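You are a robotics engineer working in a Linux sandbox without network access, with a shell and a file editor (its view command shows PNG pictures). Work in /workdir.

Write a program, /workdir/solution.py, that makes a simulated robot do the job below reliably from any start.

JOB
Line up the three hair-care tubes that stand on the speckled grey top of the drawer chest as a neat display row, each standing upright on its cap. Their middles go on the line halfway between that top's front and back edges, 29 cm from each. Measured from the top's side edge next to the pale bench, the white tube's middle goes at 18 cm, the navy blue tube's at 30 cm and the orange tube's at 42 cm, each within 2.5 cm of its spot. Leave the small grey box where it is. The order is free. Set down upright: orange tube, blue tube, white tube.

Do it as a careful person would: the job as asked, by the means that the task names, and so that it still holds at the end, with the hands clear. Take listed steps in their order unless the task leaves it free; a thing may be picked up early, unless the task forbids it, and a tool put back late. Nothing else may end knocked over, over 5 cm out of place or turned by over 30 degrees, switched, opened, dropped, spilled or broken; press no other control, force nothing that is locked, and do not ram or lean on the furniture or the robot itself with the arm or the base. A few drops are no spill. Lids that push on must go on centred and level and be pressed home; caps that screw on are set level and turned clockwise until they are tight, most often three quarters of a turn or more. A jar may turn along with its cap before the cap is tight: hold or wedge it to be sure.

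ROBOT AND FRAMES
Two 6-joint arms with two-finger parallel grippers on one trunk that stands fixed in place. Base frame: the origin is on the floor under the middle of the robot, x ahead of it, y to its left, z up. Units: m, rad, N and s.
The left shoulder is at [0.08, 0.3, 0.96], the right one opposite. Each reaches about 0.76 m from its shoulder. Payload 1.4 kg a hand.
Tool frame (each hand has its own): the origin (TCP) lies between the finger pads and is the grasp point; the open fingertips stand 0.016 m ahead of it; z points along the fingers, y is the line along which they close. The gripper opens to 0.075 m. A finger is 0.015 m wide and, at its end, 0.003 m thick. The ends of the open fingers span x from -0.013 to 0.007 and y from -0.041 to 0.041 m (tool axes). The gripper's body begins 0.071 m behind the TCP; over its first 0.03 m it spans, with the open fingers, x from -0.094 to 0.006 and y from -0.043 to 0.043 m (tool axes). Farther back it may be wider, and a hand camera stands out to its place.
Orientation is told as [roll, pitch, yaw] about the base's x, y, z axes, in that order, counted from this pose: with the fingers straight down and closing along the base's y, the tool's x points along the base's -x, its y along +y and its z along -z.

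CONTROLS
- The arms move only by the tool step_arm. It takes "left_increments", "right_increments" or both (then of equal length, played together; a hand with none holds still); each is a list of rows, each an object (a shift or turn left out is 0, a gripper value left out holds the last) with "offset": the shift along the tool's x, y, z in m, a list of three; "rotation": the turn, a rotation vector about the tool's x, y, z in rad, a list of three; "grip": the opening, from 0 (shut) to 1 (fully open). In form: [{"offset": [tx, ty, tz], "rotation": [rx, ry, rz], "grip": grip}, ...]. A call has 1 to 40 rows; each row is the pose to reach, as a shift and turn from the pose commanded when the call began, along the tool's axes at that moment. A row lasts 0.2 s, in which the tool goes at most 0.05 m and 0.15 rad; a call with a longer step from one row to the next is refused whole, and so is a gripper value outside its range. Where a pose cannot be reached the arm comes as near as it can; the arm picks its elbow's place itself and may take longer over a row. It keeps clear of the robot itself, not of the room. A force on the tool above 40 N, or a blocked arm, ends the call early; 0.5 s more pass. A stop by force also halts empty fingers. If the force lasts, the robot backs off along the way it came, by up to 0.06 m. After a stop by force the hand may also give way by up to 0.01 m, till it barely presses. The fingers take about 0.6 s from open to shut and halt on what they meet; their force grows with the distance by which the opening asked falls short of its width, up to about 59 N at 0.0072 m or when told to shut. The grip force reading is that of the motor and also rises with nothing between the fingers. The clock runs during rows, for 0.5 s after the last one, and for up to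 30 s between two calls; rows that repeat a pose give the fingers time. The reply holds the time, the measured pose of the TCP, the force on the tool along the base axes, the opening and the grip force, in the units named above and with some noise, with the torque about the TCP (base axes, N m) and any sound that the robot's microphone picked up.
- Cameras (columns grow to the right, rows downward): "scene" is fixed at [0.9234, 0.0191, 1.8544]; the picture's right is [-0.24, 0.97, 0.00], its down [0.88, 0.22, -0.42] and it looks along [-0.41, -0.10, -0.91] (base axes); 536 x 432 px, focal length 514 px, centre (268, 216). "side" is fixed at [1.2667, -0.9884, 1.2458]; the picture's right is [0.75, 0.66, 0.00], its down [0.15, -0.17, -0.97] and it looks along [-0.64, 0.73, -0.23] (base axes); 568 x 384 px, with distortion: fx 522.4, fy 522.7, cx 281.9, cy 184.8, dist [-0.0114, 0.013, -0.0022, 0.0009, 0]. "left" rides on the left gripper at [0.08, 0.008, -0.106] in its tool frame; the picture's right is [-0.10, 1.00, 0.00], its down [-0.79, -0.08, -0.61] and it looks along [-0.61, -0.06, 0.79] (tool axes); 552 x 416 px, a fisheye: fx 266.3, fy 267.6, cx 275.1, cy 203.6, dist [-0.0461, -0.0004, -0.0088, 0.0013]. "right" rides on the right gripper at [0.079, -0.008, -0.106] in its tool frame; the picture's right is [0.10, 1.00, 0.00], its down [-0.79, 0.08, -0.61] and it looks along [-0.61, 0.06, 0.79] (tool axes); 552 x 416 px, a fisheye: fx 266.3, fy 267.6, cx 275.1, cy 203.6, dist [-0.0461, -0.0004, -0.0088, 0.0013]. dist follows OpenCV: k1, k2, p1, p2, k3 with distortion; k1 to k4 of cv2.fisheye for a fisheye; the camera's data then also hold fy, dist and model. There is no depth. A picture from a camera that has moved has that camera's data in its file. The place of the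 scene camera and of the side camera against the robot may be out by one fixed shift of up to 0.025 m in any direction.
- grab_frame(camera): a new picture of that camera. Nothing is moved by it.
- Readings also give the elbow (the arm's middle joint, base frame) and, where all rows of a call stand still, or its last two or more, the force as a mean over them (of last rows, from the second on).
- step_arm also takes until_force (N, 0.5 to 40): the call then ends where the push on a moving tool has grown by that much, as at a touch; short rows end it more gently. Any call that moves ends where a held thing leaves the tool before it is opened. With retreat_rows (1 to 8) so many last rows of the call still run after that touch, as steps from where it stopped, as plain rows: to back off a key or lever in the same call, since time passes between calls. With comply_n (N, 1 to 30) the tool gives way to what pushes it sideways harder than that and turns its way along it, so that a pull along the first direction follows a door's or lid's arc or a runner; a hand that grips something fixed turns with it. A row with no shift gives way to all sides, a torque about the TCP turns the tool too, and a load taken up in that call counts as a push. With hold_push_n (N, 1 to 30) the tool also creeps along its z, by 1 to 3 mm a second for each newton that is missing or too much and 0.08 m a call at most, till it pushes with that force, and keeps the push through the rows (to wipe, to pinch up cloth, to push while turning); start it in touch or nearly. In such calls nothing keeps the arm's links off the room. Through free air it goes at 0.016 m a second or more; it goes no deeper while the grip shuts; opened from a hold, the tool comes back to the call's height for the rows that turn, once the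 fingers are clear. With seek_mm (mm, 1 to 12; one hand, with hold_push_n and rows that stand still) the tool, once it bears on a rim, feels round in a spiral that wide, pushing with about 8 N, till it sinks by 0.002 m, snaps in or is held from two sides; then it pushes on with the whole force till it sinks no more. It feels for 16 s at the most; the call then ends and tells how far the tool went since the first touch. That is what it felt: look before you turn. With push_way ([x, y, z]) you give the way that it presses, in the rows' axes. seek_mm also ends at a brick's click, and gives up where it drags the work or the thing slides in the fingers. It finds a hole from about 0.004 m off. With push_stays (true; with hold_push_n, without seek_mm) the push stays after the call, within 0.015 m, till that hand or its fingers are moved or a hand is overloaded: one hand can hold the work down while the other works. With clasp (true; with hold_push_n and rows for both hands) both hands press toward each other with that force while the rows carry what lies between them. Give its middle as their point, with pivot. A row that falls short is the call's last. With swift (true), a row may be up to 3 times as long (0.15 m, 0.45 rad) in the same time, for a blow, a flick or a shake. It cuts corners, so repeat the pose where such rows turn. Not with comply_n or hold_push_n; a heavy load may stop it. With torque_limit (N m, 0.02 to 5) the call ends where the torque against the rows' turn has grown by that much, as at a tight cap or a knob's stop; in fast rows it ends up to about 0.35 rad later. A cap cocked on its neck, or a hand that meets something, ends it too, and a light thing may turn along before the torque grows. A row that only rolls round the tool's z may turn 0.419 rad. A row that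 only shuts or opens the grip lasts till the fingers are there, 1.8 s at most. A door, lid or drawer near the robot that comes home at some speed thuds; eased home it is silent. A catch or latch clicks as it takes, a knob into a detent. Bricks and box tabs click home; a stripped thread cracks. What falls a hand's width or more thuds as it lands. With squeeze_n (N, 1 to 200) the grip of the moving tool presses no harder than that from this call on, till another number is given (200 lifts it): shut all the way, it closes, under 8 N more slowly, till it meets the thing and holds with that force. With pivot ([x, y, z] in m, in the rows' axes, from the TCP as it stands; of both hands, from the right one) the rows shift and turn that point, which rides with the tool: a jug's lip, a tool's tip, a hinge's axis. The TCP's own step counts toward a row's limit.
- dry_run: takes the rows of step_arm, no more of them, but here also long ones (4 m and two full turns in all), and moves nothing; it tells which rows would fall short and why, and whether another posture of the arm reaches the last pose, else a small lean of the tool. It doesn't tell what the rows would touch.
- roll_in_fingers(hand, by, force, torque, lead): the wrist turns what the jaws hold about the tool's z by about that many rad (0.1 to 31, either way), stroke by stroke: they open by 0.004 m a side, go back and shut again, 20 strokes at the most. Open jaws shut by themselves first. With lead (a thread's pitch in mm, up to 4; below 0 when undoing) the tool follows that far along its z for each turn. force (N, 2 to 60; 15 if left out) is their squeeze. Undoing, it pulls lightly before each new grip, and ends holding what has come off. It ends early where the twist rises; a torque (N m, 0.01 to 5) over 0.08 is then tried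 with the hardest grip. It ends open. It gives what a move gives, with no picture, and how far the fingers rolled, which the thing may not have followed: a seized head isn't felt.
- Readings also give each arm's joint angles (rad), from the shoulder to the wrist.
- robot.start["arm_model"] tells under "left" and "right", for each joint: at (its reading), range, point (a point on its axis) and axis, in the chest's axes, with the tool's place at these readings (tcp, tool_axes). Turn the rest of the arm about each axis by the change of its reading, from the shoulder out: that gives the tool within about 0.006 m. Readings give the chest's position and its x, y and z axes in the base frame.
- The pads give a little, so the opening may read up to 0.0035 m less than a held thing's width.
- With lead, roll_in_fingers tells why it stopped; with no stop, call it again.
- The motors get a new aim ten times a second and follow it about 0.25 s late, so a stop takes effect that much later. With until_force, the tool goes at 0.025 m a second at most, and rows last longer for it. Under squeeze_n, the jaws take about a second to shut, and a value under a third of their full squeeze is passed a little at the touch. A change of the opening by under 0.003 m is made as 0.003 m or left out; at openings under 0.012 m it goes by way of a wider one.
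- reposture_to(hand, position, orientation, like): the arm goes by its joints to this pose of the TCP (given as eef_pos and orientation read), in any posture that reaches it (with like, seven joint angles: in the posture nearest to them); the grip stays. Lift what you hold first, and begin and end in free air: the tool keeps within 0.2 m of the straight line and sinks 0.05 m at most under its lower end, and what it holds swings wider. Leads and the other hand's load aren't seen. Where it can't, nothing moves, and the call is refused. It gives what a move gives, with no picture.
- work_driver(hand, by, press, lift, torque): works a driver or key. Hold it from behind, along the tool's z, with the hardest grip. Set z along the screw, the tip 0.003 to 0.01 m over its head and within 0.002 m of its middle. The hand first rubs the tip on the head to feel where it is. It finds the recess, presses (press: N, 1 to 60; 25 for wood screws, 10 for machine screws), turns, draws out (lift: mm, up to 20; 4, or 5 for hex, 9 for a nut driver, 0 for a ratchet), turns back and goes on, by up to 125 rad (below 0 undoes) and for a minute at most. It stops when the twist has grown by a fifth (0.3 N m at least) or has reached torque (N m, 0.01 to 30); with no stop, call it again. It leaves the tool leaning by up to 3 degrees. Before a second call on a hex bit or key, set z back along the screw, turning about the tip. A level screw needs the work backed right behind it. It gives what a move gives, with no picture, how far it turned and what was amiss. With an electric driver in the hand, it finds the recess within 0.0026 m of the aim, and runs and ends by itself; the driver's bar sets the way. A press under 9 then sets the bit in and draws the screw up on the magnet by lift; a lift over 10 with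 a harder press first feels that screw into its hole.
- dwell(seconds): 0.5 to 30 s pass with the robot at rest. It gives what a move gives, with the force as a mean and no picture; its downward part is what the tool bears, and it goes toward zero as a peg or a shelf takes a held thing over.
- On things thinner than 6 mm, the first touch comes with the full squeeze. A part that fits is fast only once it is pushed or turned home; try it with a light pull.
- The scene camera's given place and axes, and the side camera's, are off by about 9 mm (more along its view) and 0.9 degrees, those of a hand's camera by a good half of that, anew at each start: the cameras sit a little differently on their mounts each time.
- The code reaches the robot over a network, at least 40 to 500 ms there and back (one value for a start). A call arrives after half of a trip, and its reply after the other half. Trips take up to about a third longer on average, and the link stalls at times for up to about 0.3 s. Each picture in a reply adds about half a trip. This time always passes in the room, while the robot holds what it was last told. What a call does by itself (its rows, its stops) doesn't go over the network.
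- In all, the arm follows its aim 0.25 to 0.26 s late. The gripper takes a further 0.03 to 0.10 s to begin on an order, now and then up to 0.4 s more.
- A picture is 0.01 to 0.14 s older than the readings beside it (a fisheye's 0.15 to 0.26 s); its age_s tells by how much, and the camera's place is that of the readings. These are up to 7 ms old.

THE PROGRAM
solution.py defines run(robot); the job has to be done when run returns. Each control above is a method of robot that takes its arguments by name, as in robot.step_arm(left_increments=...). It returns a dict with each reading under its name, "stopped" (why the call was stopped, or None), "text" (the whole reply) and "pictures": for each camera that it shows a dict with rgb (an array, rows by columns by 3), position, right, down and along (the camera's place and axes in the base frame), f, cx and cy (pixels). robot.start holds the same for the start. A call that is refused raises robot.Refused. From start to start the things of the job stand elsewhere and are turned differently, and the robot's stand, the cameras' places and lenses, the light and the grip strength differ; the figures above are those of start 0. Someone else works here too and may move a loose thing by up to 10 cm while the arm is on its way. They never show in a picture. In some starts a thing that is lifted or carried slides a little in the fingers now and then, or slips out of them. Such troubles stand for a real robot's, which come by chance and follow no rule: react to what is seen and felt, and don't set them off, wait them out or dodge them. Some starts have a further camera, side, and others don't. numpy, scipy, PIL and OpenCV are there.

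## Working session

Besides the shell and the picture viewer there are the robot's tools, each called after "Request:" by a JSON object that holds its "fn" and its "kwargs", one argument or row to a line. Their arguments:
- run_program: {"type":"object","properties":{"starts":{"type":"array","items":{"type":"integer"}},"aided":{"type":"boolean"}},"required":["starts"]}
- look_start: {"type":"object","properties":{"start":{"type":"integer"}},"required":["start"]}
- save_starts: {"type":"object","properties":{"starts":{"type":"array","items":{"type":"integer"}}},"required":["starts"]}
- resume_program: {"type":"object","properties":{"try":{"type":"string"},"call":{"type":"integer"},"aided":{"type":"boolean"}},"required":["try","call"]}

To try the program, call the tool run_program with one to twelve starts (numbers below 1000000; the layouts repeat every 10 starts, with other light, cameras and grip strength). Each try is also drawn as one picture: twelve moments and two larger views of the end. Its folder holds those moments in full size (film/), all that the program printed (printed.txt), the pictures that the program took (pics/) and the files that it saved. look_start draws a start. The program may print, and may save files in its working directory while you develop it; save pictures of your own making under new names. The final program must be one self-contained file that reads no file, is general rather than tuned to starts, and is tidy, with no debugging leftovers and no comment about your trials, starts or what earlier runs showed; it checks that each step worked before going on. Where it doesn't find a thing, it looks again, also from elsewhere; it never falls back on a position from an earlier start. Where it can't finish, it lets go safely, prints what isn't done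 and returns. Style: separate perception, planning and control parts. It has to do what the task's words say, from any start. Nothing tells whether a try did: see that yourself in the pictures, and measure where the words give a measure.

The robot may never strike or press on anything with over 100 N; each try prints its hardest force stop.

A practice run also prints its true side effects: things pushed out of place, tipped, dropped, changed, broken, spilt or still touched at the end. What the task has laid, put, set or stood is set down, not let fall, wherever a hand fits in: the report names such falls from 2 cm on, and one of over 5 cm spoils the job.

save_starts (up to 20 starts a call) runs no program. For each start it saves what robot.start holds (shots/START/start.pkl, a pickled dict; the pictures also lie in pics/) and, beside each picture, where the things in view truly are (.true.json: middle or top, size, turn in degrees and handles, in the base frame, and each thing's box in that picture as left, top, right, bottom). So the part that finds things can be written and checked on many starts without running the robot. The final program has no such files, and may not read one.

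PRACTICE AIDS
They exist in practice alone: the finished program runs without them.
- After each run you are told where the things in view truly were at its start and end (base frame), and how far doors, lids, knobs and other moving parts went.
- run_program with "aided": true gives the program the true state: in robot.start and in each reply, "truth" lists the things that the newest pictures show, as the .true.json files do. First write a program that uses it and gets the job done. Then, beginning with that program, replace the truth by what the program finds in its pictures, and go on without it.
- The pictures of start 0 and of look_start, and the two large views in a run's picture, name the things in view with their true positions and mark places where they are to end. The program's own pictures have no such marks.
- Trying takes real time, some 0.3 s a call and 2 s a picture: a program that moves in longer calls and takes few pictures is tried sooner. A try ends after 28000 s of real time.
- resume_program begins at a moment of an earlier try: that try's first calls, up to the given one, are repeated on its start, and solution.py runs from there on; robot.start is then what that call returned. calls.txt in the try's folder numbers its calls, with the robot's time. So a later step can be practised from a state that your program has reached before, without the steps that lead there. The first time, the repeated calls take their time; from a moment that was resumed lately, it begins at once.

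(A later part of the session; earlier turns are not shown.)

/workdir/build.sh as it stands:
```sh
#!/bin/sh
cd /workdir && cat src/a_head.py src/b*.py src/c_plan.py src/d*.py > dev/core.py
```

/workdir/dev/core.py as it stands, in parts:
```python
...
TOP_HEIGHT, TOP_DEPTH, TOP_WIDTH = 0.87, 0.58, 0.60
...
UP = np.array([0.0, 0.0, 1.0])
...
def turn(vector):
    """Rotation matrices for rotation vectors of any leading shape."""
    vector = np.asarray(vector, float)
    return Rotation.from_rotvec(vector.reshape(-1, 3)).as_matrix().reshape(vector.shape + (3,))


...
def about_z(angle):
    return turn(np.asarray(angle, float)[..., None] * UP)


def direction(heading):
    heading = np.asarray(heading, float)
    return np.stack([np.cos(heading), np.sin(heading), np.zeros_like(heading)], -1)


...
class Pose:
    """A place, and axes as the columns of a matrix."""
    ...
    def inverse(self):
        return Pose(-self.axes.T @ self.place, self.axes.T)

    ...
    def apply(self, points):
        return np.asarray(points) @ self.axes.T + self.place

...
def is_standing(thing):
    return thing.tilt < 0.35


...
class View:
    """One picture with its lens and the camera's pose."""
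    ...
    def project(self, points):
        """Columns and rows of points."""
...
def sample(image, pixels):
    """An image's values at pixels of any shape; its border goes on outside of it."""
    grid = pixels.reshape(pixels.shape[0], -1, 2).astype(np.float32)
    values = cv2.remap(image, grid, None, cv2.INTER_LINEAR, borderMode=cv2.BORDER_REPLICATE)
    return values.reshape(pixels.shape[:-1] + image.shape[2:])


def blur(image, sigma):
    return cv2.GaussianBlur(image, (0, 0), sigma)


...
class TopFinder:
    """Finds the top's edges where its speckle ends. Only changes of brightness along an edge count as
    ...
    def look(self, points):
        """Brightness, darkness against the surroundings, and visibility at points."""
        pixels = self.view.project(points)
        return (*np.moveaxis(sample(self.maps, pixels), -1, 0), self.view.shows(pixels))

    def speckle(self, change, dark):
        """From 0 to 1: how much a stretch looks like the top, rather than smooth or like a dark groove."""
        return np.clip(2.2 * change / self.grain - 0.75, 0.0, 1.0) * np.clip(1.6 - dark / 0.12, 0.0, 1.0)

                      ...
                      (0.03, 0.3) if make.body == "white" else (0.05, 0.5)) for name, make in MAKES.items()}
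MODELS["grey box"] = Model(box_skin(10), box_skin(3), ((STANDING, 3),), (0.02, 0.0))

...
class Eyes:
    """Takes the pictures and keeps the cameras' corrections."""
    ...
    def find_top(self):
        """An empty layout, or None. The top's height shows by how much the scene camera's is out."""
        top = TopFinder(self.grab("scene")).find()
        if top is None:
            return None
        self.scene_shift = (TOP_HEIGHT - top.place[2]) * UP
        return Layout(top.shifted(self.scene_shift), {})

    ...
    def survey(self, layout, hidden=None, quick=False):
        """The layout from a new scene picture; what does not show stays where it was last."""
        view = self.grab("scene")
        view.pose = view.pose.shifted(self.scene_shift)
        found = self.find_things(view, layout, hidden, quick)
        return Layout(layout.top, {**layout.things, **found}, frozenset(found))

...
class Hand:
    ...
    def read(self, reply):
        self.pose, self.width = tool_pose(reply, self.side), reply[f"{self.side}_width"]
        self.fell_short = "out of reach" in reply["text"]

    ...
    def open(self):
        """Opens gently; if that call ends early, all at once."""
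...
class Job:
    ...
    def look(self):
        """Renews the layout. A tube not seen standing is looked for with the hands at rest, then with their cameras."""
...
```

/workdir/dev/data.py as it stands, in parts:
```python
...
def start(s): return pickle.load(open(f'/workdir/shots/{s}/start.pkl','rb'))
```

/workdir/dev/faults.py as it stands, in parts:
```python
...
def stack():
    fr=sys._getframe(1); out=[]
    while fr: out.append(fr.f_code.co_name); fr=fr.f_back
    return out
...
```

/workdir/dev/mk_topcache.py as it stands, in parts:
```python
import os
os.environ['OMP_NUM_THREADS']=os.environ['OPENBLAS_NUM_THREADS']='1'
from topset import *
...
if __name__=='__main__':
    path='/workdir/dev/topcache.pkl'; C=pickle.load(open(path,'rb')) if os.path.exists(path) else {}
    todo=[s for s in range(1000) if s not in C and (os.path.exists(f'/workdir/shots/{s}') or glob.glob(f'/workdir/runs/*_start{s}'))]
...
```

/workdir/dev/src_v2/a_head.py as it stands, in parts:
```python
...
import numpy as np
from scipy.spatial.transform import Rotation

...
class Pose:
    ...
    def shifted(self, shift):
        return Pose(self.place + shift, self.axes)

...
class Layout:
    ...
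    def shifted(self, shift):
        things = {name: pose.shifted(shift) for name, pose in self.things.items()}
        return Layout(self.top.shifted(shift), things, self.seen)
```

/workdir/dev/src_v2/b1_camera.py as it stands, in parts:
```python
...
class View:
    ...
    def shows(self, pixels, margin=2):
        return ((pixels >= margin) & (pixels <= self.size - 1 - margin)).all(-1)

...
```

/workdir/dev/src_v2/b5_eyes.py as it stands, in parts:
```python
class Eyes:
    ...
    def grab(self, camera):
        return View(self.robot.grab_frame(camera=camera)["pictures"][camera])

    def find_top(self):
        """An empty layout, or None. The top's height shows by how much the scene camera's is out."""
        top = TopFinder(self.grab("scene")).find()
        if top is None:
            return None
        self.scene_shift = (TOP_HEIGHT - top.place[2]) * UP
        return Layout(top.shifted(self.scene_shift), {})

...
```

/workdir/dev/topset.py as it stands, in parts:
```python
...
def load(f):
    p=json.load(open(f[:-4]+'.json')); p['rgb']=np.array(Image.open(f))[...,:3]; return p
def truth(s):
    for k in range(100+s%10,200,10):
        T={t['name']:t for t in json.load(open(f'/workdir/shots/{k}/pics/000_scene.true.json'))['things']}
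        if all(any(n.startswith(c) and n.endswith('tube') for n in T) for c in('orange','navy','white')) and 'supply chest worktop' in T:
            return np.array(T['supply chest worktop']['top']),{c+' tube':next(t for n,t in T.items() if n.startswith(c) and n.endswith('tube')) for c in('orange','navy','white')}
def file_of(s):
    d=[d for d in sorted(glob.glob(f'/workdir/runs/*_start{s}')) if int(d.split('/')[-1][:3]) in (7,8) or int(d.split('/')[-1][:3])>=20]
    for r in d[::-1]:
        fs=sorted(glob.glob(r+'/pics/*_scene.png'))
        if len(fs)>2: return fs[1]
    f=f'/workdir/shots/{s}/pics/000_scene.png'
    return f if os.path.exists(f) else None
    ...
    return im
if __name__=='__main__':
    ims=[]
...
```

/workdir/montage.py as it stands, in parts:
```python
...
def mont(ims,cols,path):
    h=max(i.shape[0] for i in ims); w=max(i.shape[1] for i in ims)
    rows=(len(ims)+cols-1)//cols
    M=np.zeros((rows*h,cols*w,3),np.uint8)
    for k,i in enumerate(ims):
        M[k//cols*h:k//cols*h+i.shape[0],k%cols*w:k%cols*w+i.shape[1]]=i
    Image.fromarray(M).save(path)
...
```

View /workdir/pics/a.png

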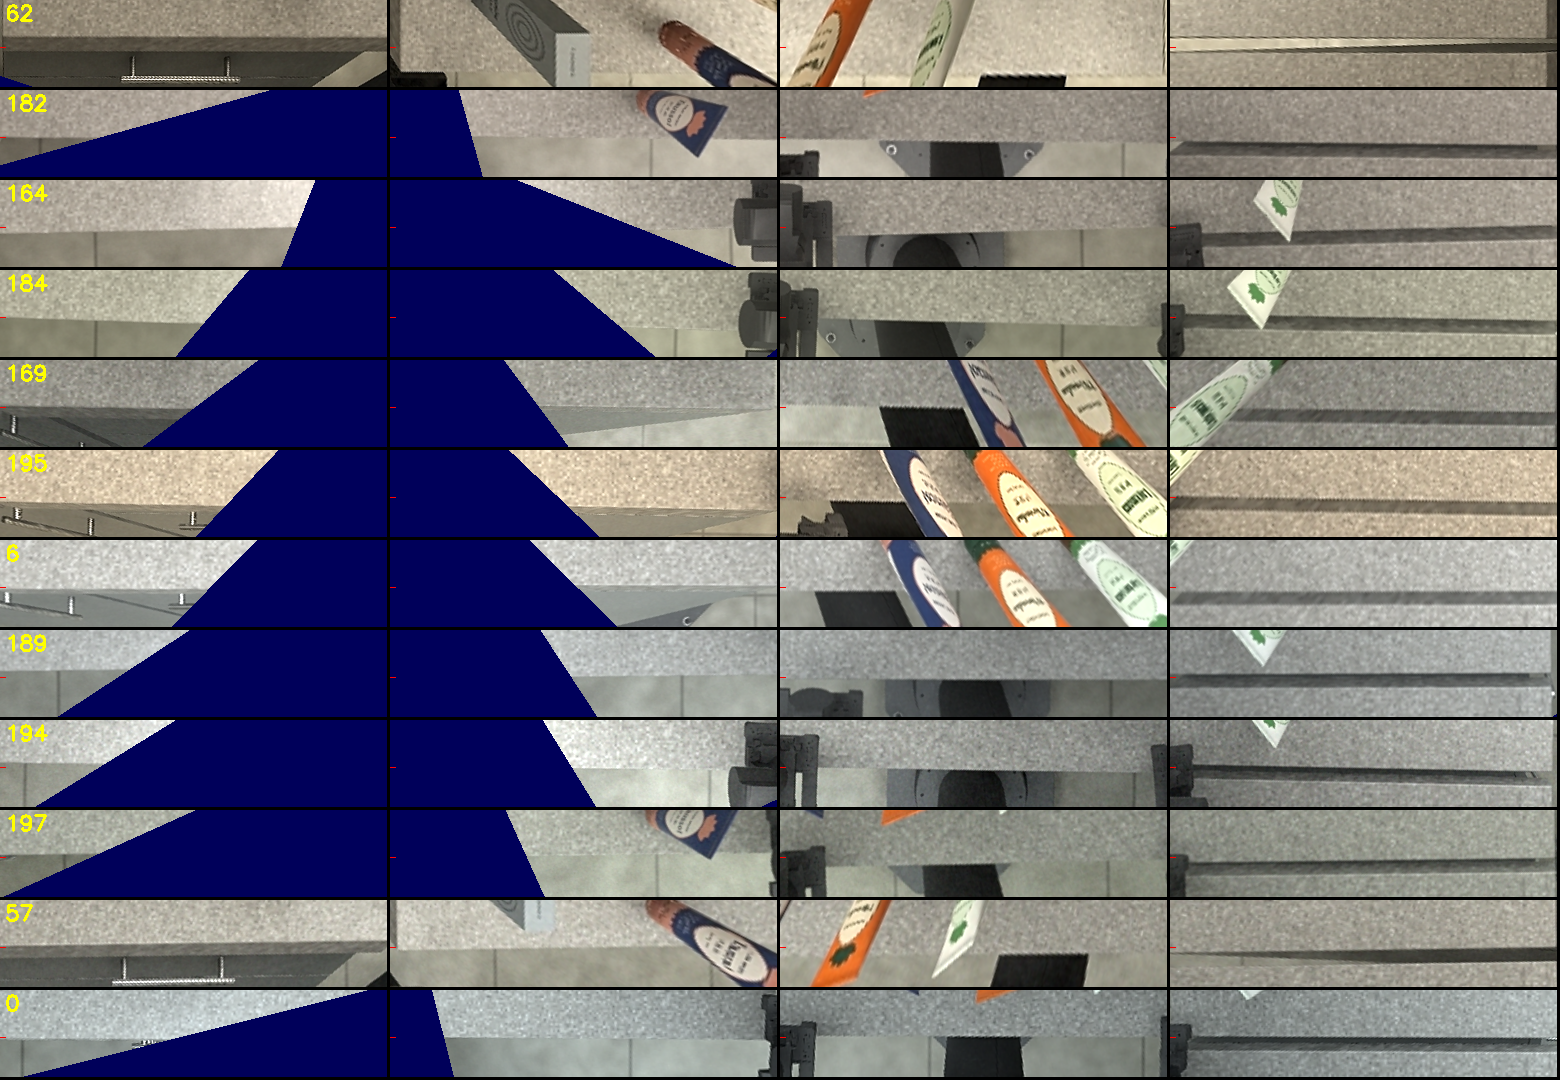

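```bash
cd /workdir && cp -r src dev/src_v2_final && cat > dev/newtop.py <<'EOF'
from topset import *
from core import *
P=dict(hue=4.0,step=0.08,same=0.12,along=11,gap=0.003,spk=0.5,tilt=0.012,prior=0.03,base=0.3)
OUTWARD = direction(np.radians([0, 90, 180, 270]))
ALONG = np.cross(UP, OUTWARD)
HALF = np.array([TOP_DEPTH, TOP_WIDTH, TOP_DEPTH, TOP_WIDTH]) / 2
def beside(offsets, along):
    return (OUTWARD[:, None, None] * (HALF[:, None] + offsets)[..., None, None] + ALONG[:, None, None] * along[:, None])

class EdgeFit:
    OFFSETS, PLACES = np.arange(-0.12, 0.09, 0.001), np.arange(-0.28, 0.281, 0.004)
    POINTS = beside(np.zeros(1), np.linspace(-0.26, 0.26, 21))[:, 0]
    def __init__(self, finder, rough):
        self.view=view=finder.view; self.rough=rough
        logs=np.log(view.rgb+10); light=logs.mean(-1,keepdims=True)
        feat=np.dstack([light,P['hue']*(logs-light)]).astype(np.float32)
        self.maps=[]
        for strip in rough.apply(beside(self.OFFSETS,self.PLACES)):
            pixels=view.project(strip)
            col=sample(feat,pixels); lt,dark,shown=finder.look(strip)
            def band(im,first,last): return np.roll(cv2.blur(im,(P['along'],last-first+1)),-(first+last)//2,0)
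            step=np.linalg.norm(band(col,-3,-1)-band(col,1,3),axis=-1)
            peak=(step/cv2.dilate(step,np.ones((11,1))).clip(1e-6))**2
            drift=np.linalg.norm(band(col,-12,-4)-band(col,-40,-24),axis=-1)
            change=np.abs(np.diff(lt,append=lt[:,-1:]))
            sp=lambda a,b: np.clip(2.2*band(change,a,b)/finder.grain-0.75,0,1)
            e=(peak*step**2/(step**2+P['step']**2)+P['spk']*(sp(-6,-2)-sp(2,6)))*np.exp(-(drift/P['same'])**2)*(P['base']+(1-P['base'])*sp(-16,-4))
            e*=cv2.erode(shown.astype(np.uint8),np.ones((9,5)))
            self.maps.append(e.astype(np.float32))
    def poses(self,ch):
        return self.rough.place+ch[:,:3]@self.rough.axes.T, self.rough.axes@turn(ch[:,3:])
    def evidence(self,ch,maps):
        cam=self.rough.inverse().apply(self.view.pose.place)
        pts=ch[:,None,:3]+self.POINTS.reshape(-1,3)@np.swapaxes(turn(ch[:,3:]),1,2)
        pts=(cam+(pts-cam)*cam[2]/(cam[2]-pts[...,2:])).reshape(len(ch),4,-1,3)
        out=[]
        for k in range(4):
            px=np.stack([(pts[:,k]@ALONG[k]-self.PLACES[0])/0.004,(pts[:,k]@OUTWARD[k]-HALF[k]-self.OFFSETS[0])/0.001],-1)
            out.append(sample(maps[k],px).mean(-1))
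        return np.stack(out,-1)
EOF
cat > dev/t_maps.py <<'EOF'
from newtop import *
C=pickle.load(open('/workdir/dev/topcache.pkl','rb'))
ims=[]
for s in map(int,sys.argv[1:]):
    c=C[s]; v=S.View(load(c['file'])); r=c['rough']; E=EdgeFit(S.TopFinder(v),S.Pose(r[:3],S.about_z(r[3]))); row=[]
    for m in E.maps:
        m=cv2.resize(m[50:180],(387,87)); im=np.clip(np.dstack([m,m,np.abs(m)])*200,0,255).astype(np.uint8); im[47,:6]=(255,0,0)
        row.append(np.pad(im,((0,3),(0,3),(0,0)),constant_values=80))
    cv2.putText(row[0],str(s),(5,20),0,0.7,(255,255,0),2); ims+=row
mont(ims,4,'/workdir/pics/a.png')
EOF
python dev/t_maps.py 62 182 164 184 169 195 6 189 194 197 57 0
```

```text
(no output)
```

View /workdir/pics/a.png

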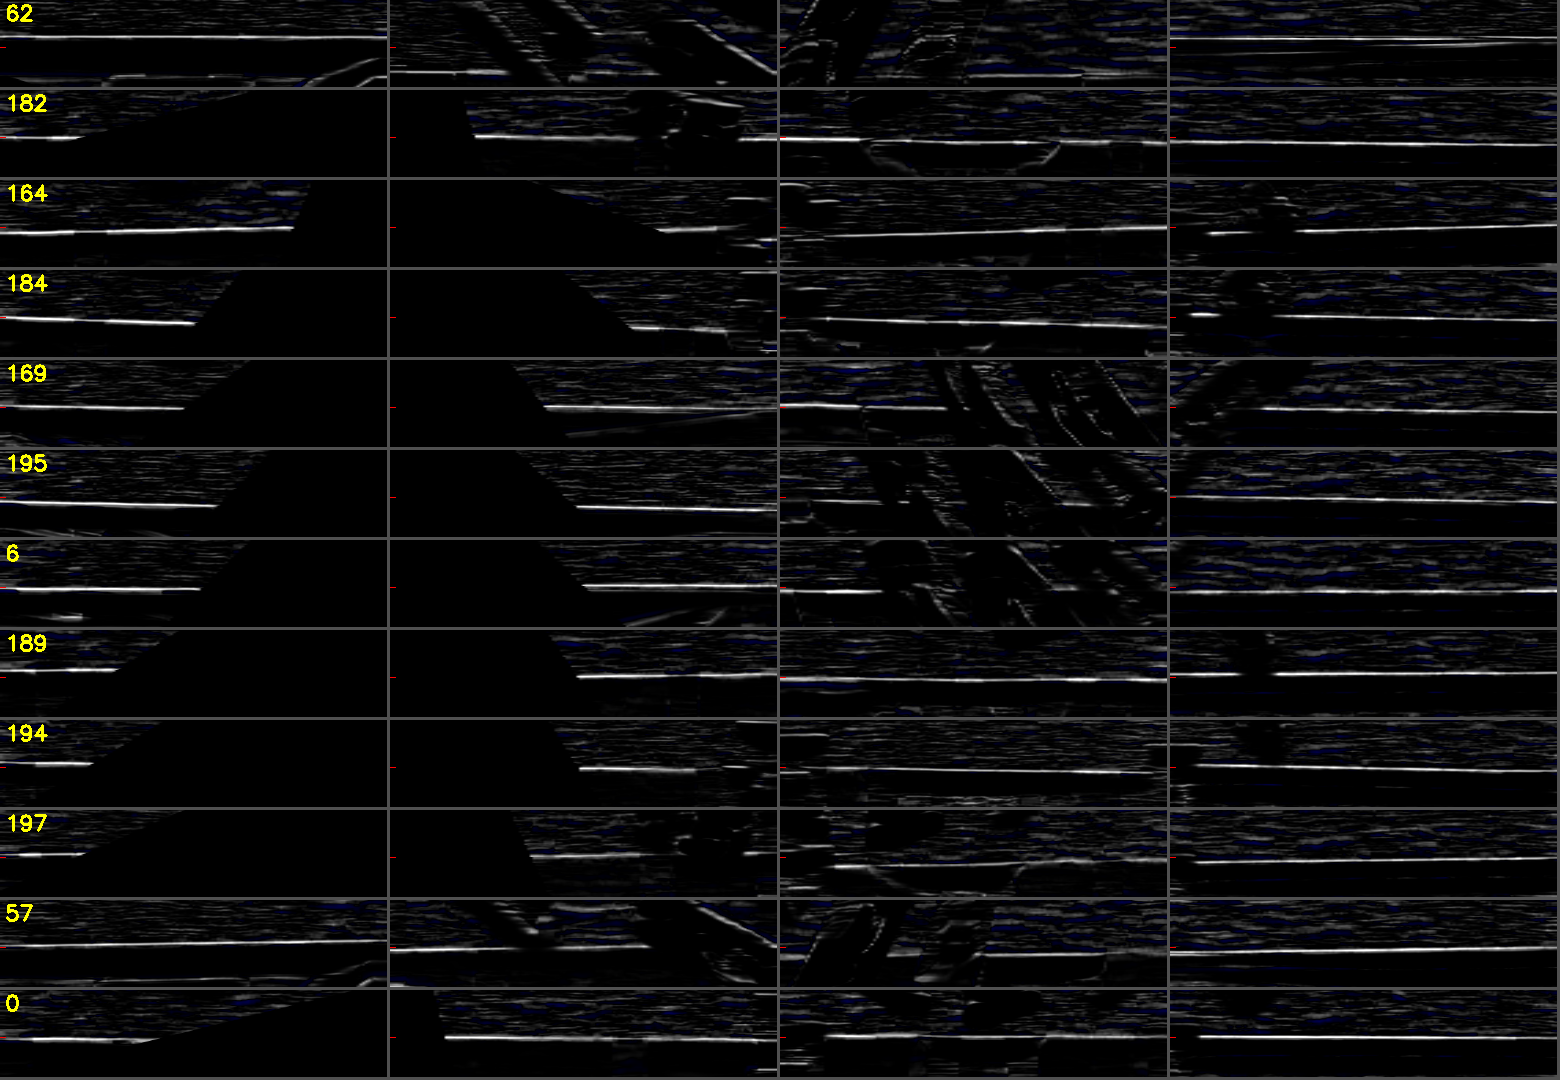

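```bash
cd /workdir && cat > src/b2_top.py <<'EOF'
OUTWARD = direction(np.radians([0, 90, 180, 270]))
EDGE_DISTANCE = np.array([TOP_DEPTH, TOP_WIDTH, TOP_DEPTH, TOP_WIDTH]) / 2


def beside_edge(edge, offset, along):
    """Points in the top's frame that lie this far outside one of its edges, and this far along it."""
    across = EDGE_DISTANCE[edge] + offset
    return across[..., None] * OUTWARD[edge] + along[..., None] * np.cross(UP, OUTWARD[edge])


class TopFinder:
    """Finds the top roughly by its speckle, then exactly by the lines along which its colour ends. Only changes
    of brightness along an edge count as speckle, so that the edge itself and straight lines beside it do not."""
    CELL = 0.004
    AHEAD = np.array([0.62, 0.0, TOP_HEIGHT])
    ALONG, OFFSETS = np.arange(-70, 71) * CELL, np.arange(-120, 91) * 0.001
    HEIGHT_DOUBT, TILT_DOUBT, EDGE_DOUBT = 0.02, 0.01, 0.004

    def __init__(self, view):
        self.view = view
        grey, logs = view.rgb.mean(-1), np.log(view.rgb + 10)
        around = cv2.medianBlur(grey.astype(np.uint8), 31)
        self.maps = blur(np.dstack([np.log(grey + 40), np.log((around + 10.0) / (grey + 10))]).astype(np.float32), 0.7)
        self.colours = np.dstack([logs.mean(-1), 4 * (logs - logs.mean(-1, keepdims=True))])
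        light, _, shown = self.look(self.AHEAD + self.grid(0.2))
        self.grain = np.median(cv2.blur(np.abs(np.diff(light, append=0)), (11, 3))[shown])

    def grid(self, half):
        return np.moveaxis(np.mgrid[-half:half:self.CELL, -half:half:self.CELL, :1], 0, -1)[:, :, 0]

    def look(self, points):
        """Brightness, darkness against the surroundings, and visibility at points."""
        pixels = self.view.project(points)
        return (*np.moveaxis(sample(self.maps, pixels), -1, 0), self.view.shows(pixels))

    def speckle(self, change, dark=0.0):
        """From 0 to 1: how much a stretch looks like the top, rather than smooth or like a dark groove."""
        return np.clip(2.2 * change / self.grain - 0.75, 0.0, 1.0) * np.clip(1.6 - dark / 0.12, 0.0, 1.0)

    def outline(self):
        """The rough pose of the best speckled rectangle before the robot, from bird's-eye views."""
        grid, found = self.grid(0.62), []
        half = round(EDGE_DISTANCE.mean() / self.CELL)
        for axes in about_z(np.radians(np.arange(-45, 45, 2.5))):
            places = Pose(self.AHEAD, axes).apply(grid)
            light, dark, shown = self.look(places)
            total = np.zeros_like(light)
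            for flip in np.asarray, np.transpose:
                change = np.abs(np.diff(flip(light), append=0))
                speckle = self.speckle(cv2.blur(change, (11, 3)), cv2.blur(flip(dark), (11, 3)))
                known = cv2.erode(flip(shown).astype(np.uint8), np.ones((9, 13)), borderValue=0)
                total += flip(cv2.blur(known * (2 * speckle - 1), (2 * half, 2 * half)))
                for way in -1, 1:
                    step = known * (np.roll(speckle, 2 * way, 0) - np.roll(speckle, -2 * way, 0))
                    line = cv2.blur(step, (2 * half, 1)) / np.sqrt(cv2.blur(known * 1.0, (2 * half, 1)) + 0.05)
                    on_edge = np.roll(cv2.dilate(line, np.ones((3, 1))), -way * half, 0)
                    within = cv2.dilate(line, np.ones((2 * half - 15, 1)))
                    total += flip(on_edge - within)
            total[np.abs(grid).max(-1) > 0.3] = -np.inf
            k = np.unravel_index(total.argmax(), total.shape)
            found.append((total[k], Pose(places[k].copy(), axes)))
        return max(found, key=lambda entry: entry[0])[1]

    def facing_bench(self, top):
        """The top turned so that y points to its open side, across from the speckled top that adjoins."""
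        offsets, along, adjoining = np.linspace(0.05, 0.15, 8)[:, None, None], self.ALONG[1:].reshape(10, 14), []
        for edge in range(4):
            light, dark, shown = self.look(top.apply(beside_edge(edge, offsets, along)))
            speckle = self.speckle(np.abs(np.diff(light)).mean(-1), dark.mean(-1))
            adjoining.append((np.median(speckle, 0) - 0.5) @ shown.all((0, 2)))
        return Pose(top.place, top.axes @ about_z((np.argmax(adjoining) - 3) * np.pi / 2))

    def edge_map(self, top, edge):
        """How much each place beside an edge looks like the top's end: a step in colour and in speckle, with the
        top's own colour right up to it. The lower rim of the slab's darker face has no such colour before it."""
        def band(image, first, last):
            return np.roll(cv2.blur(image, (11, last - first + 1)), -(first + last) // 2, 0)

        points = top.apply(beside_edge(edge, self.OFFSETS[:, None], self.ALONG))
        colours, (light, _, shown) = sample(self.colours, self.view.project(points)), self.look(points)
        change = np.abs(np.diff(light, append=light[:, -1:]))
        well_inside, inside, outside = (self.speckle(band(change, *rows)) for rows in ((-16, -4), (-6, -2), (2, 6)))
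        step = ((band(colours, -3, -1) - band(colours, 1, 3))**2).sum(-1) + 1e-9
        step = step / cv2.dilate(step, np.ones((11, 1))) * step / (step + 0.08**2)
        same_colour = np.exp(-((band(colours, -12, -4) - band(colours, -40, -24))**2).sum(-1) / 0.12**2)
        known = cv2.erode(shown.astype(np.uint8), np.ones((9, 5)))
        return (step + (inside - outside) / 2) * same_colour * (0.3 + 0.7 * well_inside) * known

    def trace(self, top, edge):
        """Points along the best straight line near an edge, and the evidence for each."""
        middles, slopes = np.mgrid[-0.06:0.06:0.001, -0.07:0.07:0.0035].reshape(2, -1, 1)
        offsets = middles + slopes * self.ALONG
        cells = np.broadcast_arrays(np.arange(len(self.ALONG)), (offsets - self.OFFSETS[0]) / 0.001)
        evidence = np.maximum(sample(self.edge_map(top, edge), np.stack(cells, -1)) - 0.25, 0)
        best = evidence.sum(-1).argmax()
        return top.apply(beside_edge(edge, offsets[best], self.ALONG)), evidence[best]

    def find(self):
        """The top's pose, with y toward the pale bench, and the turn of the camera that makes the top level.
        None if too little of its edges shows, or if they do not fit together."""
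        rough, camera = self.facing_bench(self.outline()), self.view.pose.place
        points, evidence = map(np.array, zip(*(self.trace(rough, edge) for edge in range(4))))

        def solved(change):
            return Pose(rough.place + change[:3], rough.axes @ about_z(change[3])), turn([*change[4:], 0.0])

        def gaps(change):
            top, tilt = solved(change)
            rays = (points - camera) @ tilt.T
            hits = top.inverse().apply(camera + rays * (top.place[2] - camera[2]) / rays[..., 2:])
            return (hits * OUTWARD[:, None]).sum(-1) - EDGE_DISTANCE[:, None]

        def misfit(change, reach):
            bounded = np.sqrt(evidence) * reach * np.tanh(gaps(change) / reach) / self.EDGE_DOUBT
            return np.r_[bounded.ravel(), change[2] / self.HEIGHT_DOUBT, change[4:] / self.TILT_DOUBT]

        change = np.zeros(6)
        for reach in 0.04, 0.01, 0.003:
            change = least_squares(misfit, change, args=(reach,), x_scale=0.01).x
        support = (evidence * (np.abs(gaps(change)) < 0.003)).mean(-1)
        self.debug = support, evidence.mean(-1), change
        return solved(change) if min(support[::2].sum(), support[1::2].sum()) > 0.15 else None


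EOF
python - <<'EOF'
import re
old=open('/workdir/dev/src_v2_final/b2_top.py').read()
print(repr(old[:60])); print(repr(old[-400:]))
print(repr(open('/workdir/src/b1_camera.py').read()[-80:])); print(repr(open('/workdir/src/b3_tube.py').read()[:120]))
EOF
grep -n "scene_shift\|TopFinder" src/*.py
```

```text
'\n\nclass TopFinder:\n    """Finds the top\'s edges where its sp'
'   top[3] += self.bench_side(top) * np.pi / 2\n        top, _ = climb(self.score, top, [0.008, 0.008, 0.012, 0.015], rounds=9, count=64)\n        top, _ = climb(self.score, self.rescaled(top), [0.001, 0.001, 0.002, 0.003], rounds=5, count=64)\n        evidence = self.evidence(top[None])[0]\n        return Pose(top[:3], about_z(top[3])) if min(evidence[::2].sum(), evidence[1::2].sum()) > 0.6 else None\n'
'   found = start + mean * spread\n    return found, float(score(found[None])[0])\n'
'\n\nTOP_POINTS = np.mgrid[-0.5:0.5:45j, -0.5:0.5:45j, :1].reshape(3, -1).T * [TOP_DEPTH, TOP_WIDTH, 0]\n\n\ndef top_grey(view'
src/b2_top.py:11:class TopFinder:
src/b5_eyes.py:8:        self.scene_shift = np.zeros(3)
src/b5_eyes.py:18:        top = TopFinder(self.grab("scene")).find()
src/b5_eyes.py:21:        self.scene_shift = (TOP_HEIGHT - top.place[2]) * UP
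src/b5_eyes.py:22:        return Layout(top.shifted(self.scene_shift), {})
src/b5_eyes.py:26:        self.scene_shift = self.scene_shift + shift
src/b5_eyes.py:43:        view.pose = view.pose.shifted(self.scene_shift)
src/d_control.py:241:        if np.linalg.norm((self.eyes.scene_shift + shift)[:2]) > MAX_SCENE_SHIFT:
```

```bash
cd /workdir && python - <<'EOF'
p='src/b2_top.py'; t=open(p).read(); open(p,'w').write('\n\n'+t.strip('\n')+'\n')
p='src/a_head.py'; t=open(p).read(); t=t.replace("from scipy.spatial.transform","from scipy.optimize import least_squares\nfrom scipy.spatial.transform"); open(p,'w').write(t)
p='src/b5_eyes.py'; t=open(p).read()
t=t.replace("        self.scene_shift = np.zeros(3)\n","        self.scene_shift, self.scene_tilt = np.zeros(3), np.eye(3)\n")
t=t.replace('''        """An empty layout, or None. The top's height shows by how much the scene camera's is out."""
        top = TopFinder(self.grab("scene")).find()
        if top is None:
            return None
''','''        """An empty layout, or None. The level top shows by how much the scene camera's height and tilt are out."""
        found = TopFinder(self.grab("scene")).find()
        if found is None:
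            return None
        top, self.scene_tilt = found
''')
t=t.replace("        view.pose = view.pose.shifted(self.scene_shift)\n","        view.pose = Pose(view.pose.place + self.scene_shift, self.scene_tilt @ view.pose.axes)\n")
open(p,'w').write(t)
EOF
./build.sh && cat > dev/t_newtop.py <<'EOF'
import os
os.environ['OMP_NUM_THREADS']=os.environ['OPENBLAS_NUM_THREADS']='1'
from topset import *
from multiprocessing import Pool
cv2.setNumThreads(1)
C=pickle.load(open('/workdir/dev/topcache.pkl','rb'))
def errs(v,top,px):
    out=[]
    for n,(p,loc) in px.items():
        r=S.least_squares(lambda q: v.project(top.apply([[*q,loc[2]]]))[0]-p,loc[:2]); out.append((r.x-loc[:2])*1e3)
    return np.array(out)
def one(s):
    c=C[s]; v=S.View(load(c['file'])); F=S.TopFinder(v)
    if not os.environ.get('FULL'): F.outline=lambda: S.Pose(c['rough'][:3],S.about_z(c['rough'][3]))
    r=F.find()
    eo=errs(v,S.Pose(*c['old']),c['px']) if c['old'] else np.full((1,2),99.)
    if r is None: return s,eo,np.full((1,2),99.),F.debug,None,None
    v.pose=S.Pose(v.pose.place,r[1]@v.pose.axes)
    return s,eo,errs(v,r[0],c['px']),F.debug,(r[0].place-c['true'])*1e3,c['old'] and (c['old'][0]-c['true'])*1e3
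if __name__=='__main__':
    with Pool(2) as P: R=P.map(one,list(map(int,sys.argv[1:])) or sorted(C))
    w=lambda e: np.linalg.norm(e,axis=1).max()
    print('old',np.percentile([w(r[1]) for r in R],[50,90,99,100]),'new',np.percentile([w(r[2]) for r in R],[50,90,99,100]))
    print('mean err',np.vstack([r[2] for r in R if r[4] is not None]).mean(0),'abs xy/z new',np.percentile([(np.hypot(*r[4][:2]),abs(r[4][2])) for r in R if r[4] is not None],[50,90,100],axis=0).T.round().tolist(),'old',np.percentile([(np.hypot(*r[5][:2]),abs(r[5][2])) for r in R if r[5] is not None],[50,90,100],axis=0).T.round().tolist())
    print('tilt deg pct',np.degrees(np.percentile([np.hypot(*r[3][2][4:]) for r in R],[50,90,100])))
    sup=lambda r:min(r[3][0][::2].sum(),r[3][0][1::2].sum())
    print('support',np.percentile([sup(r) for r in R],[0,5,50]),'weakest edge',np.percentile([r[3][0].min() for r in R],[0,5,20,50]))
    show=sorted(R,key=lambda r:-w(r[2]))[:8]+sorted(R,key=lambda r:-w(r[1]))[:4]+sorted(R,key=lambda r:-(r[3][1]-r[3][0]).max())[:4]+sorted(R,key=sup)[:3]
    for r in show: print(r[0],f'old {w(r[1]):.0f} new {w(r[2]):.1f}','sup',r[3][0].round(2),'ev',r[3][1].round(2),'ch',(r[3][2][:3]*1e3).round(),np.degrees(r[3][2][3:]).round(1))
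EOF
time python dev/t_newtop.py
```

```text
old [ 3.183  5.053 10.753 22.718] new [2.548 3.757 5.748 6.624]
mean err [-0.297  0.126] abs xy/z new [[11.0, 21.0, 45.0], [8.0, 20.0, 30.0]] old [[15.0, 32.0, 44.0], [8.0, 20.0, 33.0]]
tilt deg pct [0.455 0.807 1.282]
support [0.429 0.527 0.889] weakest edge [0.    0.101 0.196 0.274]
62 old 23 new 6.6 sup [0.68 0.2  0.14 0.56] ev [0.68 0.2  0.15 0.56] ch [ 2. 11. 23.] [-0.  -0.1 -0.2]
41 old 8 new 6.1 sup [0.28 0.36 0.67 0.53] ev [0.28 0.36 0.67 0.53] ch [-7.  6. -8.] [1.5 0.5 0.2]
189 old 7 new 5.6 sup [0.26 0.4  0.62 0.78] ev [0.26 0.4  0.62 0.78] ch [-13.   9. -13.] [0.3 0.4 0.2]
186 old 5 new 5.3 sup [0.33 0.52 0.2  0.71] ev [0.33 0.52 0.2  0.71] ch [-0. -4. 19.] [-0.1 -0.1 -0.2]
184 old 6 new 4.6 sup [0.49 0.15 0.58 0.57] ev [0.49 0.15 0.58 0.57] ch [21.  8. 23.] [-1.5 -0.3 -0.8]
195 old 6 new 4.5 sup [0.56 0.48 0.14 0.62] ev [0.56 0.48 0.14 0.62] ch [21. 18. 21.] [-1.2 -0.2 -0.3]
37 old 6 new 4.5 sup [0.52 0.26 0.74 0.7 ] ev [0.52 0.26 0.74 0.7 ] ch [ -6. -18.  -5.] [ 0.3 -0.6  0.1]
132 old 6 new 4.5 sup [0.84 0.42 0.27 0.79] ev [0.84 0.42 0.27 0.79] ch [ 5. -4. -1.] [-0.2 -0.2 -0.4]
62 old 23 new 6.6 sup [0.68 0.2  0.14 0.56] ev [0.68 0.2  0.15 0.56] ch [ 2. 11. 23.] [-0.  -0.1 -0.2]
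182 old 17 new 2.4 sup [0.17 0.31 0.47 0.74] ev [0.17 0.31 0.47 0.74] ch [ 5.  1. 16.] [-0.6  0.2 -0.1]
42 old 8 new 4.0 sup [0.53 0.5  0.17 0.58] ev [0.53 0.5  0.17 0.58] ch [  3. -13.  12.] [ 0.2 -0.6 -0.1]
41 old 8 new 6.1 sup [0.28 0.36 0.67 0.53] ev [0.28 0.36 0.67 0.53] ch [-7.  6. -8.] [1.5 0.5 0.2]
148 old 2 new 1.4 sup [0.69 0.   0.65 0.48] ev [0.69 0.08 0.65 0.48] ch [-6.  4.  9.] [ 0.7 -0.2  0.1]
171 old 2 new 1.8 sup [0.8  0.   0.58 0.53] ev [0.8  0.06 0.58 0.53] ch [-3.  8. 12.] [0.4 0.  0. ]
180 old 3 new 2.7 sup [0.72 0.   0.71 0.53] ev [0.72 0.04 0.71 0.53] ch [ 0.  4. -7.] [-0. -0. -0.]
61 old 2 new 2.6 sup [0.74 0.   0.8  0.63] ev [0.74 0.03 0.8  0.63] ch [ 3.  2. -0.] [-1. -0. -0.]
173 old 2 new 1.6 sup [0.2  0.34 0.23 0.87] ev [0.2  0.34 0.23 0.87] ch [ 6. -0.  7.] [ 1.7  0.1 -0.2]
113 old 4 new 3.1 sup [0.31 0.51 0.16 0.8 ] ev [0.31 0.51 0.16 0.8 ] ch [-9.  6.  7.] [0.5 0.4 0.6]
23 old 2 new 1.4 sup [0.18 0.48 0.29 0.92] ev [0.18 0.48 0.29 0.92] ch [-4. -2. -0.] [-0.3 -0.1 -0.1]
real	0m17.371s
user	0m27.388s
sys	0m3.810s
```

Request:
{"fn": "save_starts", "kwargs": {
  "starts": [200,201,202,203,204,205,206,207,208,209,210,211,212,213,214,215,216,217,218,219]
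}}

```text
shots/200: start.pkl, pics/000_scene.true.json, pics/000_right.true.json, pics/000_left.true.json, pics/000_side.true.json
shots/201: start.pkl, pics/000_scene.true.json, pics/000_right.true.json, pics/000_left.true.json, pics/000_side.true.json
shots/202: start.pkl, pics/000_scene.true.json, pics/000_right.true.json, pics/000_left.true.json, pics/000_side.true.json
shots/203: start.pkl, pics/000_scene.true.json, pics/000_right.true.json, pics/000_left.true.json, pics/000_side.true.json
shots/204: start.pkl, pics/000_scene.true.json, pics/000_right.true.json, pics/000_left.true.json, pics/000_side.true.json
shots/205: start.pkl, pics/000_scene.true.json, pics/000_right.true.json, pics/000_left.true.json, pics/000_side.true.json
shots/206: start.pkl, pics/000_scene.true.json, pics/000_right.true.json, pics/000_left.true.json, pics/000_side.true.json
shots/207: start.pkl, pics/000_scene.true.json, pics/000_right.true.json, pics/000_left.true.json, pics/000_side.true.json
shots/208: start.pkl, pics/000_scene.true.json, pics/000_right.true.json, pics/000_left.true.json, pics/000_side.true.json
shots/209: start.pkl, pics/000_scene.true.json, pics/000_right.true.json, pics/000_left.true.json, pics/000_side.true.json
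shots/210: start.pkl, pics/000_scene.true.json, pics/000_right.true.json, pics/000_left.true.json, pics/000_side.true.json
shots/211: start.pkl, pics/000_scene.true.json, pics/000_right.true.json, pics/000_left.true.json, pics/000_side.true.json
shots/212: start.pkl, pics/000_scene.true.json, pics/000_right.true.json, pics/000_left.true.json, pics/000_side.true.json
shots/213: start.pkl, pics/000_scene.true.json, pics/000_right.true.json, pics/000_left.true.json, pics/000_side.true.json
shots/214: start.pkl, pics/000_scene.true.json, pics/000_right.true.json, pics/000_left.true.json, pics/000_side.true.json
shots/215: start.pkl, pics/000_scene.true.json, pics/000_right.true.json, pics/000_left.true.json, pics/000_side.true.json
shots/216: start.pkl, pics/000_scene.true.json, pics/000_right.true.json, pics/000_left.true.json, pics/000_side.true.json
shots/217: start.pkl, pics/000_scene.true.json, pics/000_right.true.json, pics/000_left.true.json, pics/000_side.true.json
shots/218: start.pkl, pics/000_scene.true.json, pics/000_right.true.json, pics/000_left.true.json, pics/000_side.true.json
shots/219: start.pkl, pics/000_scene.true.json, pics/000_right.true.json, pics/000_left.true.json, pics/000_side.true.json
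```

Request:
{"fn": "save_starts", "kwargs": {
  "starts": [220,221,222,223,224,225,226,227,228,229,230,231,232,233,234,235,236,237,238,239]
}}

```text
shots/220: start.pkl, pics/000_scene.true.json, pics/000_right.true.json, pics/000_left.true.json, pics/000_side.true.json
shots/221: start.pkl, pics/000_scene.true.json, pics/000_right.true.json, pics/000_left.true.json, pics/000_side.true.json
shots/222: start.pkl, pics/000_scene.true.json, pics/000_right.true.json, pics/000_left.true.json, pics/000_side.true.json
shots/223: start.pkl, pics/000_scene.true.json, pics/000_right.true.json, pics/000_left.true.json, pics/000_side.true.json
shots/224: start.pkl, pics/000_scene.true.json, pics/000_right.true.json, pics/000_left.true.json, pics/000_side.true.json
shots/225: start.pkl, pics/000_scene.true.json, pics/000_right.true.json, pics/000_left.true.json, pics/000_side.true.json
shots/226: start.pkl, pics/000_scene.true.json, pics/000_right.true.json, pics/000_left.true.json, pics/000_side.true.json
shots/227: start.pkl, pics/000_scene.true.json, pics/000_right.true.json, pics/000_left.true.json, pics/000_side.true.json
shots/228: start.pkl, pics/000_scene.true.json, pics/000_right.true.json, pics/000_left.true.json, pics/000_side.true.json
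shots/229: start.pkl, pics/000_scene.true.json, pics/000_right.true.json, pics/000_left.true.json, pics/000_side.true.json
shots/230: start.pkl, pics/000_scene.true.json, pics/000_right.true.json, pics/000_left.true.json, pics/000_side.true.json
shots/231: start.pkl, pics/000_scene.true.json, pics/000_right.true.json, pics/000_left.true.json, pics/000_side.true.json
shots/232: start.pkl, pics/000_scene.true.json, pics/000_right.true.json, pics/000_left.true.json, pics/000_side.true.json
shots/233: start.pkl, pics/000_scene.true.json, pics/000_right.true.json, pics/000_left.true.json, pics/000_side.true.json
shots/234: start.pkl, pics/000_scene.true.json, pics/000_right.true.json, pics/000_left.true.json, pics/000_side.true.json
shots/235: start.pkl, pics/000_scene.true.json, pics/000_right.true.json, pics/000_left.true.json, pics/000_side.true.json
shots/236: start.pkl, pics/000_scene.true.json, pics/000_right.true.json, pics/000_left.true.json, pics/000_side.true.json
shots/237: start.pkl, pics/000_scene.true.json, pics/000_right.true.json, pics/000_left.true.json, pics/000_side.true.json
shots/238: start.pkl, pics/000_scene.true.json, pics/000_right.true.json, pics/000_left.true.json, pics/000_side.true.json
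shots/239: start.pkl, pics/000_scene.true.json, pics/000_right.true.json, pics/000_left.true.json, pics/000_side.true.json
```

Request:
{"fn": "save_starts", "kwargs": {
  "starts": [240,241,242,243,244,245,246,247,248,249,250,251,252,253,254,255,256,257,258,259]
}}

```text
shots/240: start.pkl, pics/000_scene.true.json, pics/000_right.true.json, pics/000_left.true.json, pics/000_side.true.json
shots/241: start.pkl, pics/000_scene.true.json, pics/000_right.true.json, pics/000_left.true.json, pics/000_side.true.json
shots/242: start.pkl, pics/000_scene.true.json, pics/000_right.true.json, pics/000_left.true.json, pics/000_side.true.json
shots/243: start.pkl, pics/000_scene.true.json, pics/000_right.true.json, pics/000_left.true.json, pics/000_side.true.json
shots/244: start.pkl, pics/000_scene.true.json, pics/000_right.true.json, pics/000_left.true.json, pics/000_side.true.json
shots/245: start.pkl, pics/000_scene.true.json, pics/000_right.true.json, pics/000_left.true.json, pics/000_side.true.json
shots/246: start.pkl, pics/000_scene.true.json, pics/000_right.true.json, pics/000_left.true.json, pics/000_side.true.json
shots/247: start.pkl, pics/000_scene.true.json, pics/000_right.true.json, pics/000_left.true.json, pics/000_side.true.json
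shots/248: start.pkl, pics/000_scene.true.json, pics/000_right.true.json, pics/000_left.true.json, pics/000_side.true.json
shots/249: start.pkl, pics/000_scene.true.json, pics/000_right.true.json, pics/000_left.true.json, pics/000_side.true.json
shots/250: start.pkl, pics/000_scene.true.json, pics/000_right.true.json, pics/000_left.true.json, pics/000_side.true.json
shots/251: start.pkl, pics/000_scene.true.json, pics/000_right.true.json, pics/000_left.true.json, pics/000_side.true.json
shots/252: start.pkl, pics/000_scene.true.json, pics/000_right.true.json, pics/000_left.true.json, pics/000_side.true.json
shots/253: start.pkl, pics/000_scene.true.json, pics/000_right.true.json, pics/000_left.true.json, pics/000_side.true.json
shots/254: start.pkl, pics/000_scene.true.json, pics/000_right.true.json, pics/000_left.true.json, pics/000_side.true.json
shots/255: start.pkl, pics/000_scene.true.json, pics/000_right.true.json, pics/000_left.true.json, pics/000_side.true.json
shots/256: start.pkl, pics/000_scene.true.json, pics/000_right.true.json, pics/000_left.true.json, pics/000_side.true.json
shots/257: start.pkl, pics/000_scene.true.json, pics/000_right.true.json, pics/000_left.true.json, pics/000_side.true.json
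shots/258: start.pkl, pics/000_scene.true.json, pics/000_right.true.json, pics/000_left.true.json, pics/000_side.true.json
shots/259: start.pkl, pics/000_scene.true.json, pics/000_right.true.json, pics/000_left.true.json, pics/000_side.true.json
```

Request:
{"fn": "save_starts", "kwargs": {
  "starts": [260,261,262,263,264,265,266,267,268,269,270,271,272,273,274,275,276,277,278,279]
}}

```text
shots/260: start.pkl, pics/000_scene.true.json, pics/000_right.true.json, pics/000_left.true.json, pics/000_side.true.json
shots/261: start.pkl, pics/000_scene.true.json, pics/000_right.true.json, pics/000_left.true.json, pics/000_side.true.json
shots/262: start.pkl, pics/000_scene.true.json, pics/000_right.true.json, pics/000_left.true.json, pics/000_side.true.json
shots/263: start.pkl, pics/000_scene.true.json, pics/000_right.true.json, pics/000_left.true.json, pics/000_side.true.json
shots/264: start.pkl, pics/000_scene.true.json, pics/000_right.true.json, pics/000_left.true.json, pics/000_side.true.json
shots/265: start.pkl, pics/000_scene.true.json, pics/000_right.true.json, pics/000_left.true.json, pics/000_side.true.json
shots/266: start.pkl, pics/000_scene.true.json, pics/000_right.true.json, pics/000_left.true.json, pics/000_side.true.json
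shots/267: start.pkl, pics/000_scene.true.json, pics/000_right.true.json, pics/000_left.true.json, pics/000_side.true.json
shots/268: start.pkl, pics/000_scene.true.json, pics/000_right.true.json, pics/000_left.true.json, pics/000_side.true.json
shots/269: start.pkl, pics/000_scene.true.json, pics/000_right.true.json, pics/000_left.true.json, pics/000_side.true.json
shots/270: start.pkl, pics/000_scene.true.json, pics/000_right.true.json, pics/000_left.true.json, pics/000_side.true.json
shots/271: start.pkl, pics/000_scene.true.json, pics/000_right.true.json, pics/000_left.true.json, pics/000_side.true.json
shots/272: start.pkl, pics/000_scene.true.json, pics/000_right.true.json, pics/000_left.true.json, pics/000_side.true.json
shots/273: start.pkl, pics/000_scene.true.json, pics/000_right.true.json, pics/000_left.true.json, pics/000_side.true.json
shots/274: start.pkl, pics/000_scene.true.json, pics/000_right.true.json, pics/000_left.true.json, pics/000_side.true.json
shots/275: start.pkl, pics/000_scene.true.json, pics/000_right.true.json, pics/000_left.true.json, pics/000_side.true.json
shots/276: start.pkl, pics/000_scene.true.json, pics/000_right.true.json, pics/000_left.true.json, pics/000_side.true.json
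shots/277: start.pkl, pics/000_scene.true.json, pics/000_right.true.json, pics/000_left.true.json, pics/000_side.true.json
shots/278: start.pkl, pics/000_scene.true.json, pics/000_right.true.json, pics/000_left.true.json, pics/000_side.true.json
shots/279: start.pkl, pics/000_scene.true.json, pics/000_right.true.json, pics/000_left.true.json, pics/000_side.true.json
```

```bash
cd /workdir && cat > dev/t_full.py <<'EOF'
import os
os.environ['OMP_NUM_THREADS']=os.environ['OPENBLAS_NUM_THREADS']='1'
from topset import *
from multiprocessing import Pool
cv2.setNumThreads(1)
class Rob:
    def __init__(s,pic): s.pic=pic; s.start=start(100)
    def grab_frame(s,camera): return {'pictures':{camera:s.pic}}
def one(s):
    pic=load(file_of(s)); tt,T=truth(s); E=S.Eyes(Rob(pic)); L=E.find_top()
    if L is None: return s,[99],'NO TOP',pic['along'][2]
    L=E.survey(L); e=[]; o=''
    for n in S.MAKES:
        if n not in L.seen: o+=f' {n} unseen'; continue
        if not S.is_standing(L.things[n]): o+=f' {n} lying'; continue
        e.append(1e3*np.linalg.norm((L.top.inverse().apply(L.things[n].place)-(T[n]['centre']-tt))[:2]))
    if 'grey box' not in L.seen: o+=' (no box)'
    return s,e,o,pic['along'][2]
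if __name__=='__main__':
    with Pool(2) as P: R=P.map(one,list(map(int,sys.argv[1:])),chunksize=1)
    print('n',len(R),'worst per start: pct 50/90/99/100',np.percentile([max(r[1]) for r in R],[50,90,99,100]),'oblique',[(r[0],round(max(r[1]))) for r in R if r[3]>-.85],'no box',sum('no box' in r[2] for r in R))
    for r in R:
        if max(r[1])>6 or r[2].replace(' (no box)',''): print(r[0],np.round(r[1]),r[2])
EOF
time python dev/t_full.py 62 $(seq 200 279)
```

```text
n 81 worst per start: pct 50/90/99/100 [2.71  3.778 5.447 6.13 ] oblique [(62, 6), (214, 3), (217, 5), (232, 4), (237, 4), (257, 3)] no box 0
62 [1. 5. 6.] 
real	6m41.706s
user	12m28.185s
sys	0m33.132s
```

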